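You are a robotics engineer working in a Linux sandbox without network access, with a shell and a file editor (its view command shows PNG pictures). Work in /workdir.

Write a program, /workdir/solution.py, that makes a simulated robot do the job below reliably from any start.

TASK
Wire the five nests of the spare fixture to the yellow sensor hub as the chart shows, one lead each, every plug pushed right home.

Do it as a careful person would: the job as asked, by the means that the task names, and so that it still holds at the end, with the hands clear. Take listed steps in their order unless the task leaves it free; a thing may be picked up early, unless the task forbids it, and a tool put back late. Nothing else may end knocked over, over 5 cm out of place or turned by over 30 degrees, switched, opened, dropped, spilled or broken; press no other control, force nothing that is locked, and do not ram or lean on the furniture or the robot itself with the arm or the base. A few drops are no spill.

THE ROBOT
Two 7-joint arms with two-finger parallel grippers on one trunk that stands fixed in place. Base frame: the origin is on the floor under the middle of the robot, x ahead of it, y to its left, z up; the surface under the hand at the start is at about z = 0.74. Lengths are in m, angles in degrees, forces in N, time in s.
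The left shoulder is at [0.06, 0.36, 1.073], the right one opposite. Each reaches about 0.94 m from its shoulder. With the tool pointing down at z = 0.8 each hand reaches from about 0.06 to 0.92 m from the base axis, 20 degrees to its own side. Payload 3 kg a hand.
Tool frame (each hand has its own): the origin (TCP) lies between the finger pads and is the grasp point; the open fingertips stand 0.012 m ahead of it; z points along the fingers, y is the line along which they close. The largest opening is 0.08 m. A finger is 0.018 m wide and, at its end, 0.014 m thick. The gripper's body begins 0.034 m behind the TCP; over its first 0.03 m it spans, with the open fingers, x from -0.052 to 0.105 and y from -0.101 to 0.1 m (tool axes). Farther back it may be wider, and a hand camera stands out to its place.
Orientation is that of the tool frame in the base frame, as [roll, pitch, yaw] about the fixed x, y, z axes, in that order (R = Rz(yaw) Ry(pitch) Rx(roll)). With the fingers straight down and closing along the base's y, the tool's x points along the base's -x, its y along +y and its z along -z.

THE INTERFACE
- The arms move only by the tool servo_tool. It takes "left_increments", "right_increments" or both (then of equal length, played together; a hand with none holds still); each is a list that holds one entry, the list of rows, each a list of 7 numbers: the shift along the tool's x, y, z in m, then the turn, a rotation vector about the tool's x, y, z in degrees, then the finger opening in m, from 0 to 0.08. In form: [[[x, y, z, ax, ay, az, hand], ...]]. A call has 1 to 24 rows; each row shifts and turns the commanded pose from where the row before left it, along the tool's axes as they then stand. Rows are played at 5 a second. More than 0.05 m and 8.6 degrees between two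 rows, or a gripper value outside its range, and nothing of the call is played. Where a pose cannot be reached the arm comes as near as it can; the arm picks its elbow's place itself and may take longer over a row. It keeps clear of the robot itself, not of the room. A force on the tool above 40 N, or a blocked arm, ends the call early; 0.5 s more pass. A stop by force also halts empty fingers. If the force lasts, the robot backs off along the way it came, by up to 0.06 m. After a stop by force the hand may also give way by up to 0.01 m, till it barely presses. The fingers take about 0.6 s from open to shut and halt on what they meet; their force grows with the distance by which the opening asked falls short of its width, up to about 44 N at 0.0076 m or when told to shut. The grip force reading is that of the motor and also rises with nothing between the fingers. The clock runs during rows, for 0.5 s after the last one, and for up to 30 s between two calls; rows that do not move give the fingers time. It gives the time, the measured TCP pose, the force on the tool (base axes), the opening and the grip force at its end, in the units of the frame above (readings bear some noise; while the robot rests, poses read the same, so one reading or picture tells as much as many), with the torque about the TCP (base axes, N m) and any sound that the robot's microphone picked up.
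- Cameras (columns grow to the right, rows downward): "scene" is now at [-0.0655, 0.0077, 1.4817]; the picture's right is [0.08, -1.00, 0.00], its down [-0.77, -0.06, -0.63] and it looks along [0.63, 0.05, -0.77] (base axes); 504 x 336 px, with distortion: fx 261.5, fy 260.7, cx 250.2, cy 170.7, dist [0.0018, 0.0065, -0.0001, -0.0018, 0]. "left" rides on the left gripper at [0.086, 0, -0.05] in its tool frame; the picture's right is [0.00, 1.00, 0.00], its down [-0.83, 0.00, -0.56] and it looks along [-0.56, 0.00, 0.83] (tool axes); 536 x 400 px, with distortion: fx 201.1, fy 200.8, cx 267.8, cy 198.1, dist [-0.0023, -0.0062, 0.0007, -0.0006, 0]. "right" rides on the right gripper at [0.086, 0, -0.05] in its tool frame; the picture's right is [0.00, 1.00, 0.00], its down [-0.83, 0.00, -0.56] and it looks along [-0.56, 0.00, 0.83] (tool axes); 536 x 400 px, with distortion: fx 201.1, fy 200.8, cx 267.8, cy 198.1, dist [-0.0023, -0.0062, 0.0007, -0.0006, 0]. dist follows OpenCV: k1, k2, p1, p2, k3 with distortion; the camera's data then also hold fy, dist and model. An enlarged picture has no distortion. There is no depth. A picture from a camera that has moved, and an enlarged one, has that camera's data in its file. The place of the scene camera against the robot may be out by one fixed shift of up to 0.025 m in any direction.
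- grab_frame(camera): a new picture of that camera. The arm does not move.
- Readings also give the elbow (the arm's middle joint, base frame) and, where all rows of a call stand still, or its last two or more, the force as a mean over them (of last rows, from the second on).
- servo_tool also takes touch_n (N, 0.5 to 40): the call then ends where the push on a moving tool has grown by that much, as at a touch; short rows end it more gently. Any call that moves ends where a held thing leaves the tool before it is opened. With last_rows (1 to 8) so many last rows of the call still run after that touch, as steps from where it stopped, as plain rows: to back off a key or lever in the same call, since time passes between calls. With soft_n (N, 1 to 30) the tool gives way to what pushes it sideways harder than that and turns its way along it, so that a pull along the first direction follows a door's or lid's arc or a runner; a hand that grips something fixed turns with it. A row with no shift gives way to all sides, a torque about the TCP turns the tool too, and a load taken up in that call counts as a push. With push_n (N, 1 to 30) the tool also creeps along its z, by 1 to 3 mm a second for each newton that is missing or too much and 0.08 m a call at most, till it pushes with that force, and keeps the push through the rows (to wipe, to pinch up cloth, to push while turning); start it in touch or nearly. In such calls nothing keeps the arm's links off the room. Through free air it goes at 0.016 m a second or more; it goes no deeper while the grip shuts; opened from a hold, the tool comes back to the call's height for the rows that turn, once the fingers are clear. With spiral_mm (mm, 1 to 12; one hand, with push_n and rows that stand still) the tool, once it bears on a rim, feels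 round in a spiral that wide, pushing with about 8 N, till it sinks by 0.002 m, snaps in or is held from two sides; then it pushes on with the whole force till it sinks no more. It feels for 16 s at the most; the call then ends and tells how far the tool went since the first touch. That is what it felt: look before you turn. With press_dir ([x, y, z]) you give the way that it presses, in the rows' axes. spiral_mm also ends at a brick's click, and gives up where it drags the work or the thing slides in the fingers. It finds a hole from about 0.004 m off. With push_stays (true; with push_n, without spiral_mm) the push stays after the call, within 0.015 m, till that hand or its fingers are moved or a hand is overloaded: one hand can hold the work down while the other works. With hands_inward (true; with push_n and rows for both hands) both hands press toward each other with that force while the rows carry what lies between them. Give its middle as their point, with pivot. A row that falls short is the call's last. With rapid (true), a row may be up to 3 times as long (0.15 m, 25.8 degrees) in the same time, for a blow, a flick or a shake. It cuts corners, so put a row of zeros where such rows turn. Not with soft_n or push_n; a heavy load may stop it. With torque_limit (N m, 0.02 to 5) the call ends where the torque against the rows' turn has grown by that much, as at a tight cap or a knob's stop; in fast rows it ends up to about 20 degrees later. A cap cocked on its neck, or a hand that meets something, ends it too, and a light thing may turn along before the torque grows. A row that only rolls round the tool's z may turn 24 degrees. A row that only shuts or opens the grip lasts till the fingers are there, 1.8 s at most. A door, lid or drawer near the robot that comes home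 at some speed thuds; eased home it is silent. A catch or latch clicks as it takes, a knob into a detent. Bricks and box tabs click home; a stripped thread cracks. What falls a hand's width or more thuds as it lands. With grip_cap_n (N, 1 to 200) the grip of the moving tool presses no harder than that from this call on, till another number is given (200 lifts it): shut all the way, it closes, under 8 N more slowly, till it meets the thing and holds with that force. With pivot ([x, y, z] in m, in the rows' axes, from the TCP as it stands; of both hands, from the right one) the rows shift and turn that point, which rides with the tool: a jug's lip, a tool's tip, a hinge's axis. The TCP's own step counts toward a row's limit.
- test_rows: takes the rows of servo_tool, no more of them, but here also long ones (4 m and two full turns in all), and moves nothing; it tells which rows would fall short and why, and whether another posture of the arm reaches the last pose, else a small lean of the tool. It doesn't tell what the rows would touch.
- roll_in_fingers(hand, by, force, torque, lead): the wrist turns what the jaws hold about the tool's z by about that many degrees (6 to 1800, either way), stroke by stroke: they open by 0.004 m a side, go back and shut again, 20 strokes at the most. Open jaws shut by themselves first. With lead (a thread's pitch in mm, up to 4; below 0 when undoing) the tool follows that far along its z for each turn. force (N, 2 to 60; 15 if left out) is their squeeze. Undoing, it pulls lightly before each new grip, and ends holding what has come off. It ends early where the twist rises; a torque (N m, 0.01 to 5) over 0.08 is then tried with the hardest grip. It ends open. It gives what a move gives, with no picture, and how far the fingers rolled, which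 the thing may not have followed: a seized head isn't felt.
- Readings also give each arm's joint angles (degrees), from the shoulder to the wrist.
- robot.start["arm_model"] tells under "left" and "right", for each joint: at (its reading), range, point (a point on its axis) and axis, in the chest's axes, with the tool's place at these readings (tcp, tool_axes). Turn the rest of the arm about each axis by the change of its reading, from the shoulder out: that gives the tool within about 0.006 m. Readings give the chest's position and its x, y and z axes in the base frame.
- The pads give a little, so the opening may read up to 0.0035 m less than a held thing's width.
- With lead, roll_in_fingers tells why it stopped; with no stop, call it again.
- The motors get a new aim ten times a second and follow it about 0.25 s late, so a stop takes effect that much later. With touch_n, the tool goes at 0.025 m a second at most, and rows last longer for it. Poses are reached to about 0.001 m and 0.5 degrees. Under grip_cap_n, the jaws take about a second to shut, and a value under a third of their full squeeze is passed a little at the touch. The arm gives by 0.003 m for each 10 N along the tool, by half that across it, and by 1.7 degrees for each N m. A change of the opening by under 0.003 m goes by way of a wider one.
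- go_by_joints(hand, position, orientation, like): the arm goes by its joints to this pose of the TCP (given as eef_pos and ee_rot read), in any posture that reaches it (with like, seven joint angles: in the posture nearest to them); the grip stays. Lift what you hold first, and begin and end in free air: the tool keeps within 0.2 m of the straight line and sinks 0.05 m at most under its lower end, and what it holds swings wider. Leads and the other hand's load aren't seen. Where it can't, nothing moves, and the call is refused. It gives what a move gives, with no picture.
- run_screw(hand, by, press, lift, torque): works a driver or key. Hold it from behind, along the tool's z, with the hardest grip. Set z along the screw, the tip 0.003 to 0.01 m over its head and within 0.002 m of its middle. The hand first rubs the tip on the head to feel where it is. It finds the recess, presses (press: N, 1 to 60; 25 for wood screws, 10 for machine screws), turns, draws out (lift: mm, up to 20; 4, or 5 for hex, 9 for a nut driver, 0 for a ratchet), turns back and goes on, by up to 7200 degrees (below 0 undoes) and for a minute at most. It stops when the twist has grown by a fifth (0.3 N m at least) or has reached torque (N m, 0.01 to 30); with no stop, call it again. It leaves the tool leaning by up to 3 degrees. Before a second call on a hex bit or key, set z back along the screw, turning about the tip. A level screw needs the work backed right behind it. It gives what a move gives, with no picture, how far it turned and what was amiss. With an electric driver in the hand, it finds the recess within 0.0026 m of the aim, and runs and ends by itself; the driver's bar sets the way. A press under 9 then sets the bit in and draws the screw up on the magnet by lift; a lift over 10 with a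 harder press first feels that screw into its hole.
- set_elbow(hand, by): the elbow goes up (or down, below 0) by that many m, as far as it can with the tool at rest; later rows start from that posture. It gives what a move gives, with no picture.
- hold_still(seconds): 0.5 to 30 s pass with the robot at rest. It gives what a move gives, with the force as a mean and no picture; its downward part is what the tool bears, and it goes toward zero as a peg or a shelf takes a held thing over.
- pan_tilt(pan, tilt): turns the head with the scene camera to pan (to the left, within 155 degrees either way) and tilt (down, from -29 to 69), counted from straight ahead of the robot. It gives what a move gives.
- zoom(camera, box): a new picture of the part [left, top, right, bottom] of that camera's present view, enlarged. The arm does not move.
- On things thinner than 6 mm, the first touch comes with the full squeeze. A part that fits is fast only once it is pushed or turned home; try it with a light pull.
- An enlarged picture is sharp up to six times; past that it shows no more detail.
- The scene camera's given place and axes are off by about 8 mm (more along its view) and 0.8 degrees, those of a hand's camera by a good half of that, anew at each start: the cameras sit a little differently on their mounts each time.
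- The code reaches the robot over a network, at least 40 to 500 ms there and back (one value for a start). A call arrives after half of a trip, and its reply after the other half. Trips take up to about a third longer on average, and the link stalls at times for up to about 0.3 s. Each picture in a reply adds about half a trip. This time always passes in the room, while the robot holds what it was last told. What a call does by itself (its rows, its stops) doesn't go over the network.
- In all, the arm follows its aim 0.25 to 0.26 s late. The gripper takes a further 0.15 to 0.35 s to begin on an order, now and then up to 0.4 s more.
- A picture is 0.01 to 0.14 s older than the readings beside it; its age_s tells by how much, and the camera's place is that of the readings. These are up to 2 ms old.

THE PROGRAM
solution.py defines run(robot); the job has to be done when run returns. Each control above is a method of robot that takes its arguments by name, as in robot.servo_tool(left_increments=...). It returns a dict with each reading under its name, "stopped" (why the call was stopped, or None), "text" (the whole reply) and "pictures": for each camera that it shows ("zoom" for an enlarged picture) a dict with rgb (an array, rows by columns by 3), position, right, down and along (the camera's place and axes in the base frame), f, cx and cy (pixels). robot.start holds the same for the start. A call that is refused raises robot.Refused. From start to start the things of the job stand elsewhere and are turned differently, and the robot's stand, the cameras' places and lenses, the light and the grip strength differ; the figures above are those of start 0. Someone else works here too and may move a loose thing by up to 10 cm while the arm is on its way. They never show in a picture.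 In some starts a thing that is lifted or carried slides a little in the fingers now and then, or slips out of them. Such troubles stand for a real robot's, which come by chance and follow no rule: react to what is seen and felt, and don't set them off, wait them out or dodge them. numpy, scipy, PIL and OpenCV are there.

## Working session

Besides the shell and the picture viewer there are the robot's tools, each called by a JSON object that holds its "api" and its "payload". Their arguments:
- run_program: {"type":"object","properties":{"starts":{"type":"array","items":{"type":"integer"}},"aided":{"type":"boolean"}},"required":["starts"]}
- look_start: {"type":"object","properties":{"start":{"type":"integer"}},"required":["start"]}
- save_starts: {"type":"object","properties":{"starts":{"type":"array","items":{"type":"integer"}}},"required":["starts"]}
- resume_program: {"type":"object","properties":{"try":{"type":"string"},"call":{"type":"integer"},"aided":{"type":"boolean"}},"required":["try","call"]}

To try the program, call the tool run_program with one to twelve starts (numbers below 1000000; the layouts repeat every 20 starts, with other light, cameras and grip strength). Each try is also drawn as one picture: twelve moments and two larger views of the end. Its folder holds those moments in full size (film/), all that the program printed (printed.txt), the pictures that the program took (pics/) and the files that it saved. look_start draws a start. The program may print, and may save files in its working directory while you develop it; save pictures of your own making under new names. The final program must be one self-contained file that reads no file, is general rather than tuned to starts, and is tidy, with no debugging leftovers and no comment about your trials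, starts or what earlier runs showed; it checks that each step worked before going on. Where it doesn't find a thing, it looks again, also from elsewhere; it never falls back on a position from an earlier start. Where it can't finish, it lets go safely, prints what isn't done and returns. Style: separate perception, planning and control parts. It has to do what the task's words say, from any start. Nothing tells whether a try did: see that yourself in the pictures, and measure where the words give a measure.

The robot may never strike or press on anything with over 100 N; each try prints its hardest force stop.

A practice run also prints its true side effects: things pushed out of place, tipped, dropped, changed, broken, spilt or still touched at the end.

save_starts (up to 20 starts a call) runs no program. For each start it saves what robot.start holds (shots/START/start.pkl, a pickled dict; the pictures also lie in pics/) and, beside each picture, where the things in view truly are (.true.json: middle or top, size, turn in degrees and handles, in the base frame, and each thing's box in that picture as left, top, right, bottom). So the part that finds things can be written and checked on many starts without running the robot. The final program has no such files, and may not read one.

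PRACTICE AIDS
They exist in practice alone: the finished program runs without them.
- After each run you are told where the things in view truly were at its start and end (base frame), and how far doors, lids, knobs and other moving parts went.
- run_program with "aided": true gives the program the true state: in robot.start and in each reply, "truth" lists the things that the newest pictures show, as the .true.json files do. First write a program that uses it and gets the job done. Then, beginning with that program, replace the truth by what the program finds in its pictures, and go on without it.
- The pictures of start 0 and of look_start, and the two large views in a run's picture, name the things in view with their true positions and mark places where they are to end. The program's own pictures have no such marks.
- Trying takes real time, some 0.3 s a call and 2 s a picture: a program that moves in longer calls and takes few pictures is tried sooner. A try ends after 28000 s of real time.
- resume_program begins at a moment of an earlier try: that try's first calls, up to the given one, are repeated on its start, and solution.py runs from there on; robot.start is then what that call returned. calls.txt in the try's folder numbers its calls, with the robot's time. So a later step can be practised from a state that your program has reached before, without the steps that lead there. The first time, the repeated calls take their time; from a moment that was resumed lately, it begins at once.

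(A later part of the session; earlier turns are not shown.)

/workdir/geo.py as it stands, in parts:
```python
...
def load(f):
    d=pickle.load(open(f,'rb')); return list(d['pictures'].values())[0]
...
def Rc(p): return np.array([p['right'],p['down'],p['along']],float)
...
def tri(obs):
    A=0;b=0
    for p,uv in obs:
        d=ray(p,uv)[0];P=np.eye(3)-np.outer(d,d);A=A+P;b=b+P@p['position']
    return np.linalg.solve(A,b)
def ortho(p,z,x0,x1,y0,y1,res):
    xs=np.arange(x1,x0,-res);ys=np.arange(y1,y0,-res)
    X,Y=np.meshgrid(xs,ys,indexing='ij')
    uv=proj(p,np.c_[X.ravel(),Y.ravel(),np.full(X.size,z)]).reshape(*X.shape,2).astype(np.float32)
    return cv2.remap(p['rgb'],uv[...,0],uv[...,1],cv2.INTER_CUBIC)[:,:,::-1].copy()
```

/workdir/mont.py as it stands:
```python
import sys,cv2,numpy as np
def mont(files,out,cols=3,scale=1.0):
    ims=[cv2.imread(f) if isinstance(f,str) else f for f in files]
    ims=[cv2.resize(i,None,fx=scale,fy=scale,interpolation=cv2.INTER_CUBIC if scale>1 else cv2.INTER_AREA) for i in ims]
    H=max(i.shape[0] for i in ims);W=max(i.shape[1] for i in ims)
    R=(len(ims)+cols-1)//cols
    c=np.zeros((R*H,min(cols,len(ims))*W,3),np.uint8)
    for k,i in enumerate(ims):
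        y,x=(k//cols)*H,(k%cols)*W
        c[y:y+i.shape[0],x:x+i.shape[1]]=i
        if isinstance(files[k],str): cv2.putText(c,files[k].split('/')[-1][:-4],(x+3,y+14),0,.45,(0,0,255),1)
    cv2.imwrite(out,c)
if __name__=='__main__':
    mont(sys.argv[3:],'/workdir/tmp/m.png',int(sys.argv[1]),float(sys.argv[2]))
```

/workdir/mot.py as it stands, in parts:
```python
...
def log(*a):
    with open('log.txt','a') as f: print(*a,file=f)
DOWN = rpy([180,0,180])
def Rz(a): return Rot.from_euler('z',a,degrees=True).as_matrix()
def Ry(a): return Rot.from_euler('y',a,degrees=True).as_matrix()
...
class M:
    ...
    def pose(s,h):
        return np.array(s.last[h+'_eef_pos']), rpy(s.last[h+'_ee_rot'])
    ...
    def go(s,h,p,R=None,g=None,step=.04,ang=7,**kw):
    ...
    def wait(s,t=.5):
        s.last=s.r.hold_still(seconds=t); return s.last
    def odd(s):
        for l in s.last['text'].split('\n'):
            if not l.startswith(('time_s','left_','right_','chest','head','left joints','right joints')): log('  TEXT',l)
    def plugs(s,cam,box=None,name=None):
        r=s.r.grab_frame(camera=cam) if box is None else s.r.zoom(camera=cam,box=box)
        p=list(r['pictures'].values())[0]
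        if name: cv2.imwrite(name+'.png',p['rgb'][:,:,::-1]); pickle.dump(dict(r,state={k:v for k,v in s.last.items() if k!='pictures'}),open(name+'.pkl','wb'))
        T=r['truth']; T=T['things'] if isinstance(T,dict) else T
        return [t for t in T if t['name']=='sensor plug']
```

```bash
cd /workdir/runs/009_start0; cat log.txt | cut -c1-260; python3 ../../mont.py 3 1 f0.png f1.png g0.png g2.png g13.png f2.png
```

```text
left go [0.45 0.35 1.05] err [-0.0003  0.0013 -0.0012] 0.14 F [-0.3, 0.0, -1.4] gap 0.0802 0.0 stop None t 1.0 []
right go [ 0.6211 -0.3925  0.777 ] err [-0.0006 -0.0001 -0.0012] 0.14 F [-0.4, 0.5, 0.2] gap 0.03 0.1 stop None t 3.6 []
  TEXT stops so far: 1, the hardest at 40 N
  TEXT stopped in row 1 (right hand): the force on the tool passed its limit at 40 N (the readings are from after the stop); the commanded pose is now the measured one
right go [ 0.6211 -0.3925  0.753 ] err [-0.0006 -0.0001 -0.0003] 0.14 F [-1.0, -0.8, 0.9] gap 0.03 0.1 stop None t 7.0 []
  TEXT stops so far: 1, the hardest at 40 N
right go [ 0.6211 -0.3925  0.753 ] err [-0.0005 -0.0001 -0.0003] 0.51 F [0.8, 0.1, 0.0] gap 0.0133 43.9 stop None t 9.4 []
  TEXT stops so far: 1, the hardest at 40 N
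right go [ 0.5911 -0.3925  0.897 ] err [ 0.0017 -0.0001  0.0008] 0.51 F [0.0, 0.2, -0.7] gap 0.0133 44.4 stop None t 11.6 []
  TEXT stops so far: 1, the hardest at 40 N
right go [ 0.55 -0.36  1.15] err [ 0.003  -0.0004  0.0013] 0.51 F [0.5, -0.4, -0.6] gap 0.0133 44.1 stop None t 14.8 []
  TEXT stops so far: 1, the hardest at 40 N
right go [ 0.55 -0.3   1.36] err [ 0.0048  0.0005 -0.0003] 0.51 F [0.0, 0.3, -0.6] gap 0.0133 43.8 stop None t 17.7 []
  TEXT stops so far: 1, the hardest at 40 N
right go [ 0.5  -0.12  1.38] err [0.005  0.001  0.0013] 0.47 F [1.2, -0.5, -0.5] gap 0.0133 43.7 stop None t 20.4 []
20.4 [([0.458, -0.033, 0.958], 29.0, 2)]
21.7 [([0.456, -0.096, 0.957], 34.0, 7)]
22.9 [([0.47, -0.105, 0.957], 34.0, 8)]
24.2 [([0.481, -0.054, 0.955], 28.0, 3)]
25.4 [([0.471, -0.017, 0.959], 26.0, 4)]
26.6 [([0.453, -0.038, 0.958], 29.0, 2)]
27.8 [([0.452, -0.082, 0.956], 33.0, 5)]
29.1 [([0.471, -0.096, 0.956], 33.0, 7)]
30.3 [([0.485, -0.065, 0.955], 29.0, 4)]
32.7 [([0.45, -0.039, 0.958], 30.0, 2)]
35.2 [([0.477, -0.085, 0.955], 32.0, 6)]
37.6 [([0.468, -0.046, 0.956], 29.0, 1)]
40.1 [([0.453, -0.058, 0.956], 30.0, 2)]
42.5 [([0.483, -0.074, 0.955], 30.0, 5)]
  TEXT stops so far: 1, the hardest at 40 N
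left go [0.45 0.15 1.  ] err [ 0.0014  0.0027 -0.0002] 0.27 F [-0.3, 1.0, 0.0] gap 0.0802 0.2 stop None t 48.6 []
[{'name': 'sensor plug', 'centre': [0.706, 0.467, 0.747], 'size': [0.015, 0.015, 0.056], 'yaw': -119.0, 'tilt': 90, 'foot_top_z': [0.74, 0.755]}, {'name': 'sensor plug', 'centre': [0.636, 0.464, 0.747], 'size': [0.015, 0.015, 0.056], 'yaw': -119.0, 'tilt': 90,
```

View /workdir/tmp/m.png

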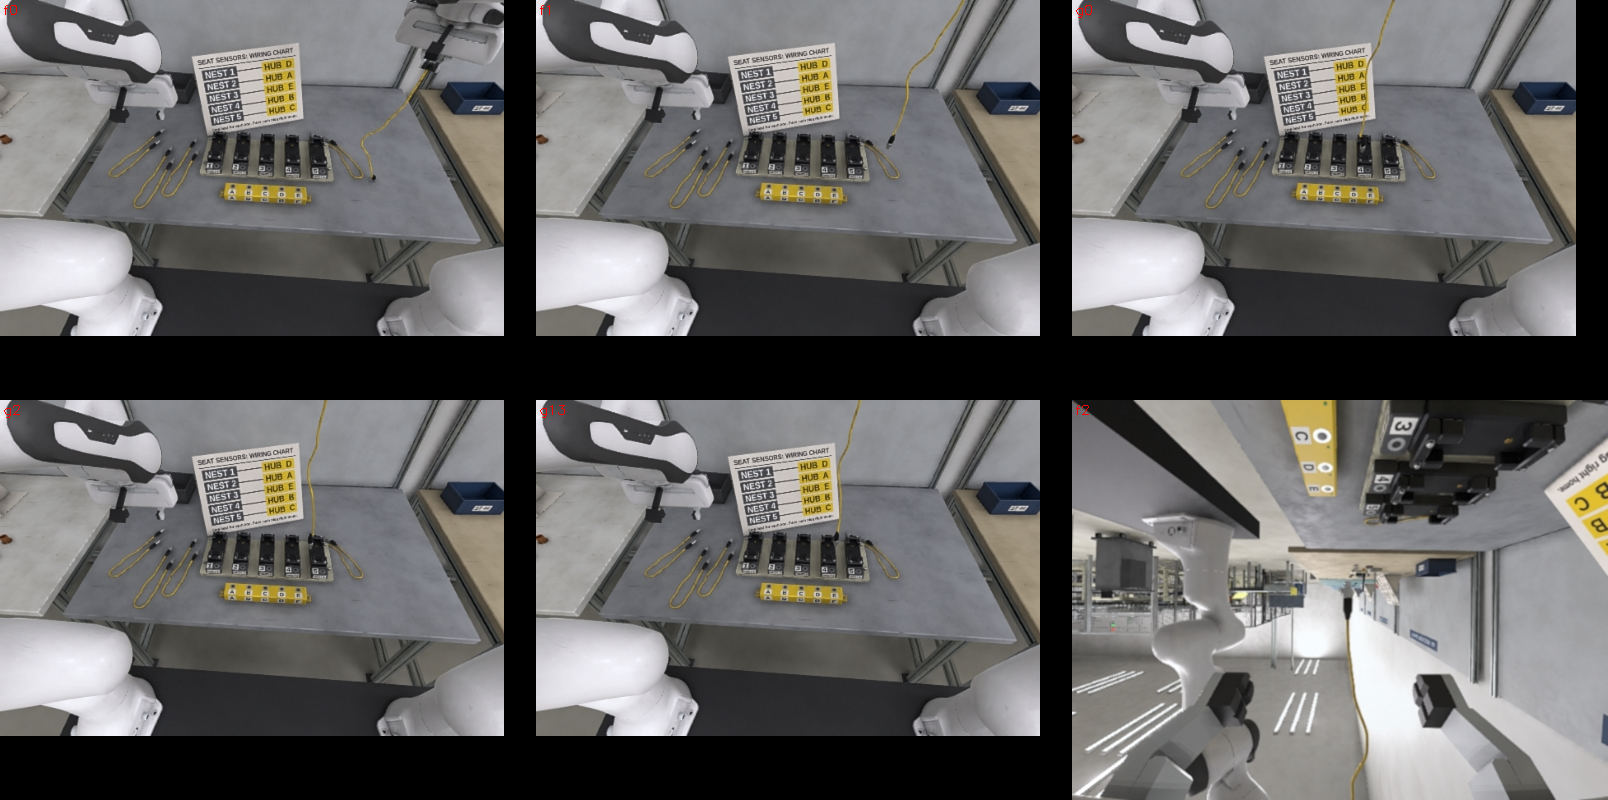

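```bash
cd /workdir; cat >> mot.py <<'EOF'
    def smooth(s,h,p,R=None,g=None,n=None,**kw):
        if g is not None: s.gap[h]=g
        p0,R0=s.cmd[h]
        if R is None: R=R0
        p=np.array(p,float)
        rv=Rot.from_matrix(R0.T@R).as_rotvec(degrees=True)
        need=max(2*np.linalg.norm(p-p0)/.048,2*np.linalg.norm(rv)/8.4,3)
        parts=int(np.ceil(need/24))
        n=int(min(24,max(n or 0,np.ceil(need/parts))))
        t=np.linspace(0,1,n+1);e=t-np.sin(2*np.pi*t)/(2*np.pi)
        for k in range(parts):
            f=(k+e)/parts
            rows=[[*((R0@Rot.from_rotvec(rv*a,degrees=True).as_matrix()).T@(p-p0)*(b-a)),*(rv*(b-a)),s.gap[h]] for a,b in zip(f,f[1:])]
            s.last=s.r.servo_tool(**{h+'_increments':[[[float(x) for x in r] for r in rows]]},**kw)
            s.odd()
            if s.last['stopped']: break
        s.cmd[h]=(p,R)
        if s.last['stopped']: s.wait(); s.cmd[h]=s.pose(h)
        q,Q=s.pose(h)
        log(h,'sm',np.round(p,4),'err',np.round(q-p,4),round(np.degrees(Rot.from_matrix(Q.T@R).magnitude()),2),'F',s.last[h+'_wrist_force'],'gap',s.last[h+'_finger_gap'],'J',s.last[h+'_joint angles'],'t',s.last['time_s'])
def axis_of(t):
    y=np.radians(t['yaw']);k=np.radians(t['tilt'])
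    return np.array([np.sin(y)*np.sin(k),-np.cos(y)*np.sin(k),np.cos(k)])
EOF
cat > body.py <<'EOF'
def watch(m,n=6,lo=.76,hi=1.1):
    out=[]
    for k in range(n):
        P=[t for t in m.plugs('scene') if lo<t['centre'][2]<hi]
        out+=[(*t['centre'],t['yaw'],t['tilt']) for t in P]
    log(np.array(out).T)
    return np.mean(out,0)
def run(robot):
    m=M(robot); h='right'
    m.smooth('left',[0.45,0.35,1.05],DOWN)
    c=np.array([0.626,-0.396,0.747]); yaw=-36
    a=Rz(yaw)@[1,0,0]
    R=Rz(yaw)@DOWN
    p=c-a*0.006
    m.smooth(h,p+[0,0,.02],R,g=0.03)
    m.go(h,[p[0],p[1],.745],R,touch_n=3)
    m.go(h,m.cmd[h][0]+[0,0,.0007],R)
    m.go(h,m.cmd[h][0],R,g=0.0)
    m.smooth(h,[0.56,-0.40,1.05],R,n=16)
    m.smooth(h,[0.56,-0.40,1.23],R,n=20)
    watch(m)
    m.smooth(h,[0.56,-0.40,1.18],R,n=8)
    watch(m,3,.75)
    m.wait(1)
    m.smooth(h,[0.56,-0.40,1.21],R,n=15)
    watch(m)
    m.smooth(h,[0.56,-0.40,1.40],R,n=15)
    m.smooth(h,[0.50,-0.08,1.40],R,n=24)
    w=watch(m)
    c=w[:3]
    Rl=Rz(-50)@Ry(-28)@DOWN
    g=c+[0,0,.009]
    back=Rz(-50)@[-1,0,0]
    m.smooth('left',g+back*.10,Rl);m.wait()
    m.plugs('left',name='h0')
    m.smooth('left',g+back*.05,Rl,n=8)
    m.plugs('left',name='h1');watch(m,3)
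    m.smooth('left',g,Rl,n=15)
    m.plugs('left',name='h2');watch(m,3)
    m.plugs('scene',[150,20,400,190],name='h2s')
EOF
cat mot.py body.py > solution.py
```

```text
(no output)
```

{"api": "run_program", "payload": {"starts": [0], "aided": true}}

```text
start 0: the program ran to its end; ended at 49 s after 48 calls; force stops 0; side effects: sw lead a is still touched; sw lead is still touched; picture: runs/010_start0/film.png
truly, at the start (base frame, m): sensor lead middle [0.559, 0.531, 0.743]; sensor plug middle [0.706, 0.467, 0.747], turned -119.0 degrees; sensor plug middle [0.636, 0.464, 0.747], turned -119.0 degrees; sensor lead middle [0.446, 0.417, 0.743]; sensor plug middle [0.604, 0.398, 0.747], turned -102.0 degrees; sensor plug middle [0.538, 0.376, 0.747], turned -102.0 degrees; sensor lead middle [0.497, 0.335, 0.743]; sensor plug middle [0.656, 0.313, 0.747], turned -103.0 degrees; sensor plug middle [0.589, 0.292, 0.747], turned -103.0 degrees; sensor lead middle [0.613, -0.274, 0.743]; sensor plug middle [0.727, -0.17, 0.747], turned -52.0 degrees; sensor plug middle [0.702, -0.235, 0.747], turned -52.0 degrees; sensor lead middle [0.488, -0.316, 0.743]; sensor plug middle [0.626, -0.396, 0.747], turned -126.0 degrees; sensor plug middle [0.556, -0.391, 0.747], turned -126.0 degrees
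truly, at the end (base frame, m): sensor lead middle [0.559, 0.531, 0.743]; sensor plug middle [0.706, 0.467, 0.747], turned -119.0 degrees; sensor plug middle [0.636, 0.464, 0.747], turned -119.0 degrees; sensor lead middle [0.446, 0.417, 0.743]; sensor plug middle [0.604, 0.398, 0.747], turned -102.0 degrees; sensor plug middle [0.538, 0.376, 0.747], turned -102.0 degrees; sensor lead middle [0.497, 0.335, 0.743]; sensor plug middle [0.656, 0.313, 0.747], turned -103.0 degrees; sensor plug middle [0.589, 0.292, 0.747], turned -103.0 degrees; sensor lead middle [0.613, -0.274, 0.743]; sensor plug middle [0.727, -0.17, 0.747], turned -52.0 degrees; sensor plug middle [0.702, -0.235, 0.747], turned -52.0 degrees; sensor lead middle [0.463, -0.047, 1.207]; sensor plug middle [0.507, -0.086, 1.398], turned -126.0 degrees; sensor plug middle [0.463, -0.066, 0.974], turned 64.0 degrees
```

```bash
cd /workdir/runs/010_start0; cat log.txt | cut -c1-200; python3 ../../mont.py 4 .9 h0.png h1.png h2.png h2s.png; cd /workdir;  python3 -c "
from geo import *
from mot import *
D='runs/003_start0/'
def fix(p,q=np.r_[.0042,-.0003,.0001,np.radians([.03,-.28,-.07])]):
    R=Rc(p);p=dict(p);p['position']=p['position']+R.T@q[:3]
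    p['right'],p['down'],p['along']=Rot.from_rotvec(q[3:6]).as_matrix()@R;return p
a1,a2,a3=[fix(load(D+n+'.pkl')) for n in ['a1','a2','a3']]
f=lambda x,y,c,r:((x-c*643)/1.2,(y-r*480)/1.2)
print('brass',tri([(a1,f(294,317,0,0)),(a2,f(905,331,1,0)),(a3,f(247,685,0,1))]))
print('farbolt',tri([(a3,f(219,746,0,1)),(a2,f(881,377,1,0))]))
print('nearbolt',tri([(a1,f(268,263,0,0)),(a2,f(837,247,1,0))]))
p=fix(load('runs/007_start0/right0.pkl'))
cv2.imwrite('tmp/o1.png',ortho(p,.775,.39,.71,-.27,.28,.0005))
"
```

```text
left sm [0.45 0.35 1.05] err [-0.0002  0.001  -0.0013] 0.14 F [-0.2, 0.2, -1.2] gap 0.0802 J [1.2, -26.4, 0.1, 148.9, 0.1, 57.4, 1.3] t 1.2
right sm [ 0.6211 -0.3925  0.767 ] err [-0.0011  0.0017 -0.0016] 0.25 F [-0.6, 0.5, -0.2] gap 0.0297 J [2.3, 33.6, -4.8, 122.9, 6.8, 23.7, 27.9] t 4.8
  TEXT stopped in row 1 (right hand): the force on the tool changed by as much as was asked; the commanded pose now lies on the row's line, as far along as the tool got
right go [ 0.6211 -0.3925  0.745 ] err [-0.0003  0.0016  0.0072] 0.2 F [-1.6, 0.1, 2.8] gap 0.0298 0.5 stop None t 7.3 []
right go [ 0.6208 -0.3909  0.7529] err [ 0.     -0.0009  0.0004] 0.3 F [-0.5, -0.1, 0.2] gap 0.0297 0.2 stop None t 8.1 []
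right go [ 0.6208 -0.3909  0.7529] err [ 0.     -0.0008  0.0003] 0.3 F [-0.7, -0.1, -0.4] gap 0.0135 43.5 stop None t 9.3 []
right sm [ 0.56 -0.4   1.05] err [-0.0008 -0.0015  0.0023] 0.3 F [0.5, 0.9, -0.4] gap 0.0135 J [4.1, -6.8, -8.6, 129.3, -1.2, 57.4, 32.5] t 13.1
right sm [ 0.56 -0.4   1.23] err [ 0.0012 -0.0017  0.0022] 0.3 F [-0.3, 0.4, 0.8] gap 0.0134 J [3.8, -10.5, -7.7, 106.6, -1.4, 83.8, 32.7] t 17.7
[[ 0.472  0.485  0.504  0.522  0.531  0.529]
 [-0.337 -0.345 -0.359 -0.374 -0.384 -0.386]
 [ 0.812  0.81   0.808  0.808  0.808  0.808]
 [58.    59.    59.    61.    61.    62.   ]
 [ 4.     2.     2.     6.     7.     7.   ]]
right sm [ 0.56 -0.4   1.18] err [ 0.0001 -0.0015  0.001 ] 0.3 F [-0.1, -0.2, -1.1] gap 0.0134 J [3.6, -11.0, -7.6, 114.6, -1.5, 76.3, 32.8] t 20.7
[[ 0.497  0.497  0.496]
 [-0.367 -0.366 -0.366]
 [ 0.768  0.768  0.768]
 [64.    64.    63.   ]
 [ 3.     3.     3.   ]]
right sm [ 0.56 -0.4   1.21] err [ 0.     -0.0016  0.0015] 0.32 F [0.2, 0.0, -0.9] gap 0.0134 J [3.6, -11.1, -7.5, 110.2, -1.5, 80.7, 32.8] t 26.3
[[ 0.509  0.506  0.503  0.5    0.499  0.499]
 [-0.363 -0.362 -0.362 -0.362 -0.363 -0.363]
 [ 0.786  0.786  0.786  0.786  0.786  0.786]
 [60.    60.    60.    60.    60.    60.   ]
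 [ 3.     2.     2.     2.     1.     2.   ]]
right sm [ 0.56 -0.4   1.4 ] err [ 0.0018 -0.0014  0.0017] 0.3 F [0.8, 0.4, 0.6] gap 0.0134 J [2.8, 1.7, -7.8, 66.0, 0.2, 112.3, 31.4] t 30.7
right sm [ 0.5  -0.08  1.4 ] err [ 0.0018 -0.0018  0.0014] 0.3 F [-0.2, -1.0, 0.3] gap 0.0134 J [21.6, 6.2, 12.1, 60.2, -1.5, 113.7, 69.4] t 36.1
[[ 4.46e-01  4.46e-01  4.45e-01  4.45e-01  4.44e-01  4.44e-01]
 [-4.90e-02 -4.60e-02 -4.30e-02 -4.00e-02 -3.90e-02 -4.10e-02]
 [ 9.74e-01  9.74e-01  9.74e-01  9.74e-01  9.75e-01  9.75e-01]
 [ 6.30e+01  6.20e+01  6.20e+01  6.20e+01  6.20e+01  6.20e+01]
 [ 2.00e+00  2.00e+00  2.00e+00  1.00e+00  1.00e+00  2.00e+00]]
left sm [0.3807 0.0336 0.9833] err [ 0.0009  0.0008 -0.0011] 0.1 F [0.5, 0.2, -0.6] gap 0.0802 J [40.9, -14.0, 8.1, 160.0, 21.9, 6.2, -21.8] t 40.3
left sm [ 0.4129 -0.0047  0.9833] err [ 0.      0.0007 -0.0009] 0.18 F [-0.4, -0.6, 0.3] gap 0.0802 J [37.4, -6.0, 10.8, 151.5, 16.7, 6.6, -17.5] t 43.7
[[ 4.45e-01  4.45e-01  4.45e-01]
 [-4.40e-02 -4.40e-02 -4.40e-02]
 [ 9.74e-01  9.74e-01  9.74e-01]
 [ 6.20e+01  6.20e+01  6.20e+01]
 [ 2.00e+00  2.00e+00  2.00e+00]]
left sm [ 0.445  -0.043   0.9833] err [ 0.0004  0.0009 -0.0003] 0.18 F [-0.5, 0.4, -0.5] gap 0.0802 J [35.5, 1.3, 11.6, 142.6, 8.4, 8.2, -10.9] t 47.9
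[[ 0.463  0.463  0.463]
 [-0.067 -0.066 -0.065]
 [ 0.974  0.974  0.974]
 [64.    64.    64.   ]
 [ 3.     3.     3.   ]]
brass [ 0.64405966 -0.07387047  0.77284254]
farbolt [ 0.67751452 -0.09284119  0.79163886]
nearbolt [ 0.5434449  -0.08800987  0.79674029]
```

View /workdir/tmp/m.png

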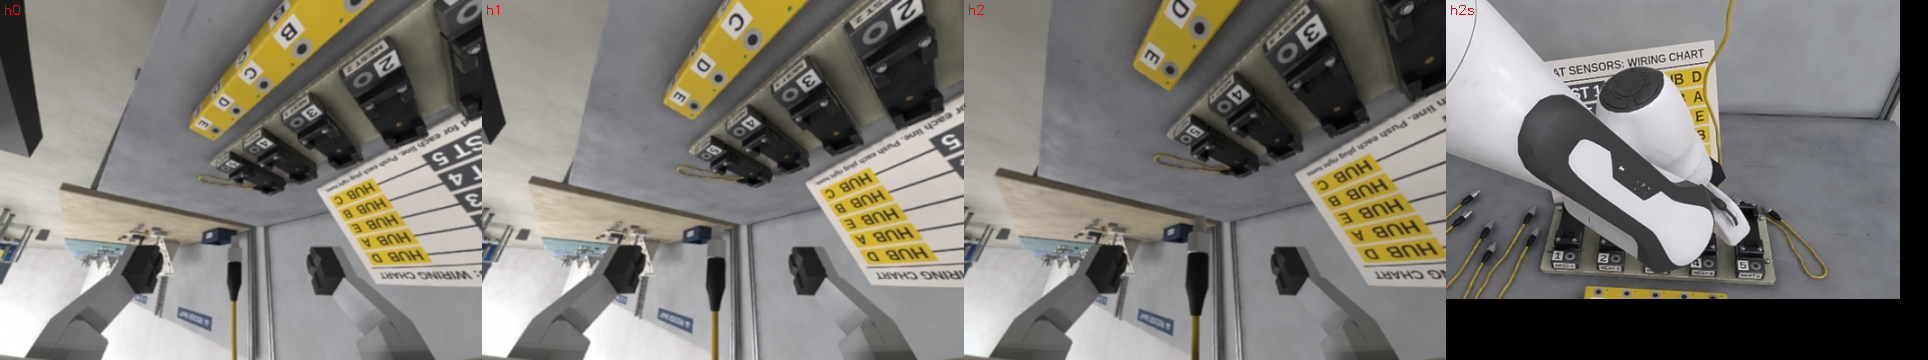

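```bash
cd /workdir; grep -n "" runs/010_start0/calls.txt | sed -n 28,40p; cat > body.py <<'EOF'
def watch(m,n=6,lo=.76,hi=1.1):
    out=[]
    for k in range(n):
        P=[t for t in m.plugs('scene') if lo<t['centre'][2]<hi]
        out+=[(*t['centre'],t['yaw'],t['tilt']) for t in P]
    log(np.array2string(np.array(out).T,suppress_small=True))
    return np.mean(out,0)
def inhand(m,h,name=None):
    p,R=m.pose(h)
    t=min(m.plugs(h,name=name),key=lambda t:np.linalg.norm(t['centre']-p))
    a=R.T@axis_of(t); a*=np.sign(a[2])
    log('INHAND',h,name,(1000*R.T@(t['centre']-p)).round(1),'theta',np.degrees(np.arctan2(a[0],a[2])).round(1),'side',np.degrees(np.arcsin(a[1])).round(1))
def run(robot):
    m=M(robot); m.gap['right']=0
    m.wait(10)
    w=watch(m,8)
    c=w[:3]
    Rl=Rz(-50)@Ry(-32)@DOWN
    g=c+[0,0,.010]-Rl[:,2]*0.003
    back=Rz(-50)@[-1,0,0]; side=Rl[:,1]
    m.smooth('left',g+back*.06+side*.024,Rl);m.wait()
    inhand(m,'left','i0')
    m.smooth('left',g+side*.024,Rl,n=10)
    inhand(m,'left','i1')
    m.smooth('left',g,Rl,g=.032,n=8)
    inhand(m,'left','i2')
    m.smooth('left',g,Rl,g=.0,n=4)
    inhand(m,'left','i3')
    m.smooth('right',[0.5,-0.22,1.22],n=14)
    inhand(m,'left','i4')
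    m.plugs('scene',[150,20,400,190],name='i4s')
    m.smooth('left',[0.5,0.08,1.15],Ry(-32)@DOWN)
    m.smooth('right',[0.5,-0.22,1.1],Rz(60)@Ry(-30)@DOWN)
    inhand(m,'left','i5')
    m.plugs('right',name='i5r')
    m.plugs('right',[168,130,368,280],name='i5z')
EOF
cat mot.py body.py > solution.py
```

```text
28:28 36.1 s servo_tool
29:29 36.2 s grab_frame
30:30 36.3 s grab_frame
31:31 36.5 s grab_frame
32:32 36.6 s grab_frame
33:33 36.7 s grab_frame
34:34 36.9 s grab_frame
35:35 40.3 s servo_tool
36:36 41.4 s hold_still
37:37 41.5 s grab_frame
38:38 43.7 s servo_tool
39:39 43.8 s grab_frame
40:40 44.0 s grab_frame
```

{"api": "resume_program", "payload": {"try": "runs/010_start0", "call": 28, "aided": true}}

```text
start 0: the program ran to its end; ended at 73 s after 26 calls; force stops 0; side effects: sw lead a is still touched; sw lead b is still touched; sw lead is still touched; picture: runs/011_start0/film.png
truly, at the start (base frame, m): sensor lead middle [0.559, 0.531, 0.743]; sensor plug middle [0.706, 0.467, 0.747], turned -119.0 degrees; sensor plug middle [0.636, 0.464, 0.747], turned -119.0 degrees; sensor lead middle [0.446, 0.417, 0.743]; sensor plug middle [0.604, 0.398, 0.747], turned -102.0 degrees; sensor plug middle [0.538, 0.376, 0.747], turned -102.0 degrees; sensor lead middle [0.497, 0.335, 0.743]; sensor plug middle [0.656, 0.313, 0.747], turned -103.0 degrees; sensor plug middle [0.589, 0.292, 0.747], turned -103.0 degrees; sensor lead middle [0.613, -0.274, 0.743]; sensor plug middle [0.727, -0.17, 0.747], turned -52.0 degrees; sensor plug middle [0.702, -0.235, 0.747], turned -52.0 degrees; sensor lead middle [0.488, -0.316, 0.743]; sensor plug middle [0.626, -0.396, 0.747], turned -126.0 degrees; sensor plug middle [0.556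, -0.391, 0.747], turned -126.0 degrees
truly, at the end (base frame, m): sensor lead middle [0.559, 0.531, 0.743]; sensor plug middle [0.706, 0.467, 0.747], turned -119.0 degrees; sensor plug middle [0.636, 0.464, 0.747], turned -119.0 degrees; sensor lead middle [0.446, 0.417, 0.743]; sensor plug middle [0.604, 0.398, 0.747], turned -102.0 degrees; sensor plug middle [0.538, 0.376, 0.747], turned -102.0 degrees; sensor lead middle [0.497, 0.335, 0.743]; sensor plug middle [0.656, 0.313, 0.747], turned -103.0 degrees; sensor plug middle [0.589, 0.292, 0.747], turned -103.0 degrees; sensor lead middle [0.613, -0.274, 0.743]; sensor plug middle [0.727, -0.17, 0.747], turned -52.0 degrees; sensor plug middle [0.702, -0.235, 0.747], turned -52.0 degrees; sensor lead middle [0.483, -0.088, 1.132]; sensor plug middle [0.503, -0.213, 1.101], turned -26.0 degrees; sensor plug middle [0.501, 0.079, 1.138], turned 120.0 degrees
```

```bash
cd /workdir/runs/011_start0; cat log.txt | cut -c1-200; python3 ../../mont.py 4 .9 i0.png i1.png i2.png i3.png i4s.png i5.png i5r.png i5z.png
```

```text
[[ 0.445  0.445  0.445  0.445  0.445  0.445  0.445  0.445]
 [-0.043 -0.043 -0.043 -0.043 -0.043 -0.043 -0.043 -0.043]
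 [ 0.974  0.974  0.974  0.974  0.974  0.974  0.974  0.974]
 [62.    62.    62.    62.    62.    62.    62.    62.   ]
 [ 2.     2.     2.     2.     2.     2.     2.     2.   ]]
left sm [0.4238 0.0196 0.9865] err [0.0014 0.0001 0.0002] 0.2 F [-0.4, 0.5, 0.5] gap 0.0802 J [46.4, -7.2, 1.6, 153.4, 32.4, 2.2, -33.9] t 51.4
INHAND left i0 [-44.7 -25.3  43. ] theta 33.9 side -0.7
left sm [ 0.4624 -0.0264  0.9865] err [0.0004 0.0005 0.0009] 0.2 F [0.4, -0.5, -0.1] gap 0.0802 J [44.0, 1.3, 2.9, 143.4, 24.2, 3.7, -26.6] t 55.2
INHAND left i1 [  3.9 -25.9  12.2] theta 33.9 side -0.7
left sm [ 0.444  -0.0418  0.9865] err [ 0.0002 -0.0001  0.0002] 0.17 F [0.5, 0.0, -0.2] gap 0.0321 J [45.7, 1.1, 2.8, 144.4, 15.7, 2.6, -16.8] t 58.1
INHAND left i2 [ 4.2 -4.3 10. ] theta 43.3 side -6.3
left sm [ 0.444  -0.0418  0.9865] err [ 0.0001 -0.0001  0.0003] 0.26 F [0.0, 0.8, 0.3] gap 0.014 J [45.6, 1.1, 2.8, 144.4, 15.8, 2.6, -16.9] t 60.1
INHAND left i3 [ 4.4  0.1 12.4] theta 34.6 side -1.4
right sm [ 0.5  -0.22  1.22] err [ 0.0015 -0.0011  0.0002] 0.0 F [0.1, -0.2, -0.4] gap 0.0134 J [14.0, -17.6, 3.0, 115.6, 0.9, 81.9, 53.0] t 63.9
INHAND left i4 [ 5.1  0.9 11.8] theta 34.6 side -1.5
left sm [0.5  0.08 1.15] err [-0.0008 -0.0011 -0.0003] 0.28 F [0.6, 0.6, -0.8] gap 0.014 J [24.7, -19.5, 10.7, 136.3, -23.4, 38.6, 51.1] t 67.1
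right sm [ 0.5  -0.22  1.1 ] err [-0.0005  0.001   0.0013] 0.14 F [0.6, -0.3, -0.6] gap 0.0134 J [41.8, -29.0, -27.8, 148.0, 12.8, 37.2, -54.2] t 72.5
INHAND left i5 [ 4.6  0.3 10.9] theta 34.5 side -1.3
```

View /workdir/tmp/m.png

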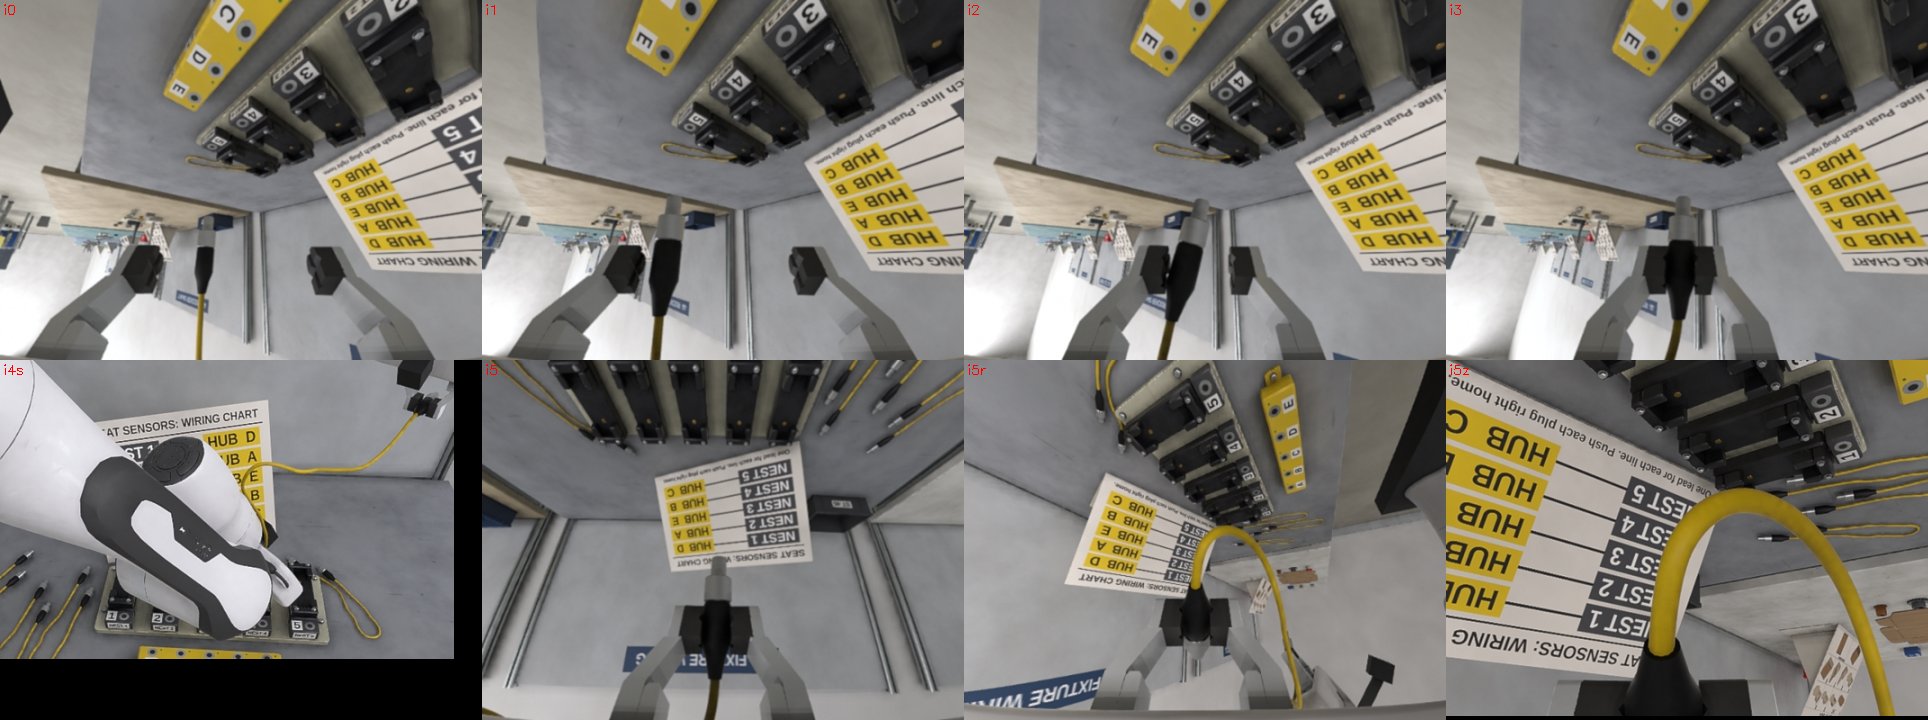

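```bash
cd /workdir; tail -4 runs/011_start0/calls.txt; python3 - <<'EOF'
s=open('body.py').read()
s=s[:s.index('def run')]+'''
def fine(m,h,p,R):
    for k in range(3):
        m.go(h,p,R); m.wait(); m.cmd[h]=m.pose(h)
        if np.linalg.norm(m.pose(h)[0]-p)<.0003: break
def raw(m,h,rows,**kw):
    m.last=m.r.servo_tool(**{h+'_increments':[rows]},**kw); m.odd()
    log('raw',kw,m.pose(h)[0],m.last[h+'_wrist_force'],m.last['time_s']); m.cmd[h]=m.pose(h)
def run(robot):
    m=M(robot); m.gap['right']=0; m.gap['left']=0; h='left'
    S=np.array([0.4338,0.0200,0.7742])
    R=Ry(-34.5)@DOWN
    off=R@[.0048,.0003,.0114]
    q=S-off+[0,0,.028]
    m.smooth('right',[0.47,-0.2,1.0],DOWN)
    m.smooth(h,q+[0,0,.02],R)
    dn=[float(x) for x in R.T@[0,0,-1]]
    for dx,dy in [(3,0),(2,0),(1,0),(-1,0),(-2,0),(-3,0),(0,1),(0,2),(0,-1),(0,-2)]:
        p=q+[dx*.001,dy*.001,.003]
        fine(m,h,p,R); p0=m.pose(h)[0]
        m.go(h,p0-[0,0,.008],R,touch_n=4,step=.002)
        log('POKE',dx,dy,((p0-q)*1000).round(1),((m.pose(h)[0]-q)*1000).round(1),m.last['left_wrist_force'])
        m.go(h,p,R)
    inhand(m,h)
    fine(m,h,q+[.003,0,.001],R)
    raw(m,h,[[0]*7]*8,push_n=20,spiral_mm=5,press_dir=dn)
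    log('q',q)
    inhand(m,h,'j0')
    raw(m,h,[[0]*7]*8,push_n=28,press_dir=dn)
    inhand(m,h,'j1')
    p=m.pose(h)[0]
    for k in range(1,22):
        m.go(h,p+[0,0,.001*k],R); m.wait()
        log('PULL',k,m.pose(h)[0][2],m.last['left_wrist_force'])
    inhand(m,h,'j2')
'''
open('body.py','w').write(s)
EOF
cat mot.py body.py > solution.py
```

```text
51 72.5 s servo_tool
52 72.6 s grab_frame
53 72.7 s grab_frame
54 72.9 s zoom
```

{"api": "resume_program", "payload": {"try": "runs/011_start0", "call": 52, "aided": true}}

```text
start 0: the program ran to its end; ended at 239 s after 146 calls; force stops 0; side effects: sw lead a is still touched; sw lead b is still touched; sw lead is still touched; picture: runs/012_start0/film.png
truly, at the start (base frame, m): sensor lead middle [0.559, 0.531, 0.743]; sensor plug middle [0.706, 0.467, 0.747], turned -119.0 degrees; sensor plug middle [0.636, 0.464, 0.747], turned -119.0 degrees; sensor lead middle [0.446, 0.417, 0.743]; sensor plug middle [0.604, 0.398, 0.747], turned -102.0 degrees; sensor plug middle [0.538, 0.376, 0.747], turned -102.0 degrees; sensor lead middle [0.497, 0.335, 0.743]; sensor plug middle [0.656, 0.313, 0.747], turned -103.0 degrees; sensor plug middle [0.589, 0.292, 0.747], turned -103.0 degrees; sensor lead middle [0.613, -0.274, 0.743]; sensor plug middle [0.727, -0.17, 0.747], turned -52.0 degrees; sensor plug middle [0.702, -0.235, 0.747], turned -52.0 degrees; sensor lead middle [0.488, -0.316, 0.743]; sensor plug middle [0.626, -0.396, 0.747], turned -126.0 degrees; sensor plug middle [0.556, -0.391, 0.747], turned -126.0 degrees
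truly, at the end (base frame, m): sensor plug middle [0.706, 0.467, 0.747], turned -119.0 degrees; sensor plug middle [0.636, 0.464, 0.747], turned -119.0 degrees; sensor plug middle [0.604, 0.398, 0.747], turned -102.0 degrees; sensor plug middle [0.538, 0.376, 0.747], turned -102.0 degrees; sensor lead middle [0.497, 0.335, 0.743]; sensor plug middle [0.656, 0.313, 0.747], turned -103.0 degrees; sensor plug middle [0.589, 0.292, 0.747], turned -103.0 degrees; sensor lead middle [0.613, -0.274, 0.743]; sensor plug middle [0.727, -0.17, 0.747], turned -52.0 degrees; sensor plug middle [0.702, -0.235, 0.747], turned -52.0 degrees; sensor lead middle [0.47, -0.077, 0.937]; sensor plug middle [0.476, -0.201, 0.995], turned -90.0 degrees; sensor plug middle [0.437, 0.023, 0.813], turned 104.0 degrees; wiring chart middle [0.862, 0.099, 0.873], turned -71.0 degrees
```

```bash
cd /workdir/runs/012_start0; grep -v "left go" log.txt | grep -v "changed by as much"| cut -c1-260
```

```text
right sm [ 0.47 -0.2   1.  ] err [ 0.     -0.0013  0.    ] 0.1 F [0.4, 0.3, -0.1] gap 0.0134 J [23.0, -13.0, -1.7, 144.4, -0.7, 48.6, 21.7] t 76.5
left sm [0.4313 0.0197 0.8343] err [0.0006 0.0029 0.0009] 0.32 F [-0.9, 0.1, -0.1] gap 0.014 J [-70.2, -37.3, 118.5, 148.2, -19.7, -8.2, 79.9] t 80.8
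POKE 3 0 [ 3.4 -0.4  3.8] [ 4.1 -0.4 -1.2] [0.7, -0.3, 0.2]
POKE 2 0 [ 2.2 -0.4  2.9] [ 2.7 -0.4 -1.3] [0.2, -0.2, 0.0]
POKE 1 0 [ 1.  -0.3  2.3] [ 0.2  0.7 -1.5] [-0.7, 0.0, 0.0]
POKE -1 0 [-1.1  0.6  3.6] [-0.9 -0.4 -1.3] [0.9, -1.0, 0.4]
POKE -2 0 [-2.6 -0.5  3.2] [-3.  -0.5 -1.8] [-0.1, 0.2, 0.2]
POKE -3 0 [-3.7 -1.1  3.1] [-4.6 -0.4 -1.8] [-1.0, 0.0, 1.4]
POKE 0 1 [0.2 1.2 3. ] [-0.4  1.  -1.4] [0.5, 0.0, 0.7]
POKE 0 2 [0.2 2.  3.2] [ 0.5  2.6 -1.2] [0.0, 0.0, 0.8]
POKE 0 -1 [-0.7 -1.1  3.4] [-1.1 -1.6 -1.5] [-0.1, 0.7, 0.6]
POKE 0 -2 [ 0.4 -1.4  3.6] [-0.9 -1.  -1.4] [-0.3, 0.0, -0.8]
INHAND left None [ 2.5  0.6 11.2] theta 42.3 side -2.0
  TEXT the left tool went since the first touch: [-0.0051, 0.0012, -0.0005]
raw {'push_n': 20, 'spiral_mm': 5, 'press_dir': [0.5664062369248328, -1.7029110840565534e-16, 0.8241261886220157]} [0.4297 0.021  0.8125] [-3.3, -3.5, 8.8] 196.2
q [0.43129877 0.0197     0.81431379]
INHAND left j0 [ 1.5  0.1 11.7] theta 42.1 side -1.6
raw {'push_n': 28, 'press_dir': [0.5664062369248328, -1.7029110840565534e-16, 0.8241261886220157]} [0.4298 0.0211 0.8123] [-3.7, 0.8, 29.2] 198.6
INHAND left j1 [ 2.1  0.  12.3] theta 42.4 side -1.5
PULL 1 0.8125 [-2.3, -0.2, 27.6]
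PULL 2 0.8125 [-3.2, 0.7, 23.0]
PULL 3 0.8125 [-2.4, -0.9, 21.1]
PULL 4 0.8126 [-2.1, -1.7, 18.8]
PULL 5 0.8126 [-2.3, -1.9, 14.8]
PULL 6 0.8126 [-2.1, 1.3, 13.9]
PULL 7 0.8128 [0.2, -1.1, 6.7]
PULL 8 0.8128 [0.7, 0.6, 4.7]
PULL 9 0.813 [0.1, 0.2, 0.8]
PULL 10 0.8129 [0.0, 0.7, 0.7]
PULL 11 0.8139 [0.3, 0.4, -0.1]
PULL 12 0.8158 [1.6, -0.2, -0.5]
PULL 13 0.8158 [0.2, -0.8, 0.1]
PULL 14 0.8169 [-1.7, -0.4, 0.1]
PULL 15 0.8178 [0.6, 0.2, -0.3]
PULL 16 0.8187 [0.4, 0.1, -0.3]
PULL 17 0.8201 [-0.9, -0.4, -1.1]
PULL 18 0.821 [-0.3, 0.3, -0.4]
PULL 19 0.822 [0.1, 0.3, -0.7]
PULL 20 0.8226 [-0.9, 0.0, -0.6]
PULL 21 0.824 [0.2, 1.0, 0.0]
INHAND left j2 [ 2.4  0.3 11.6] theta 40.9 side -2.4
```

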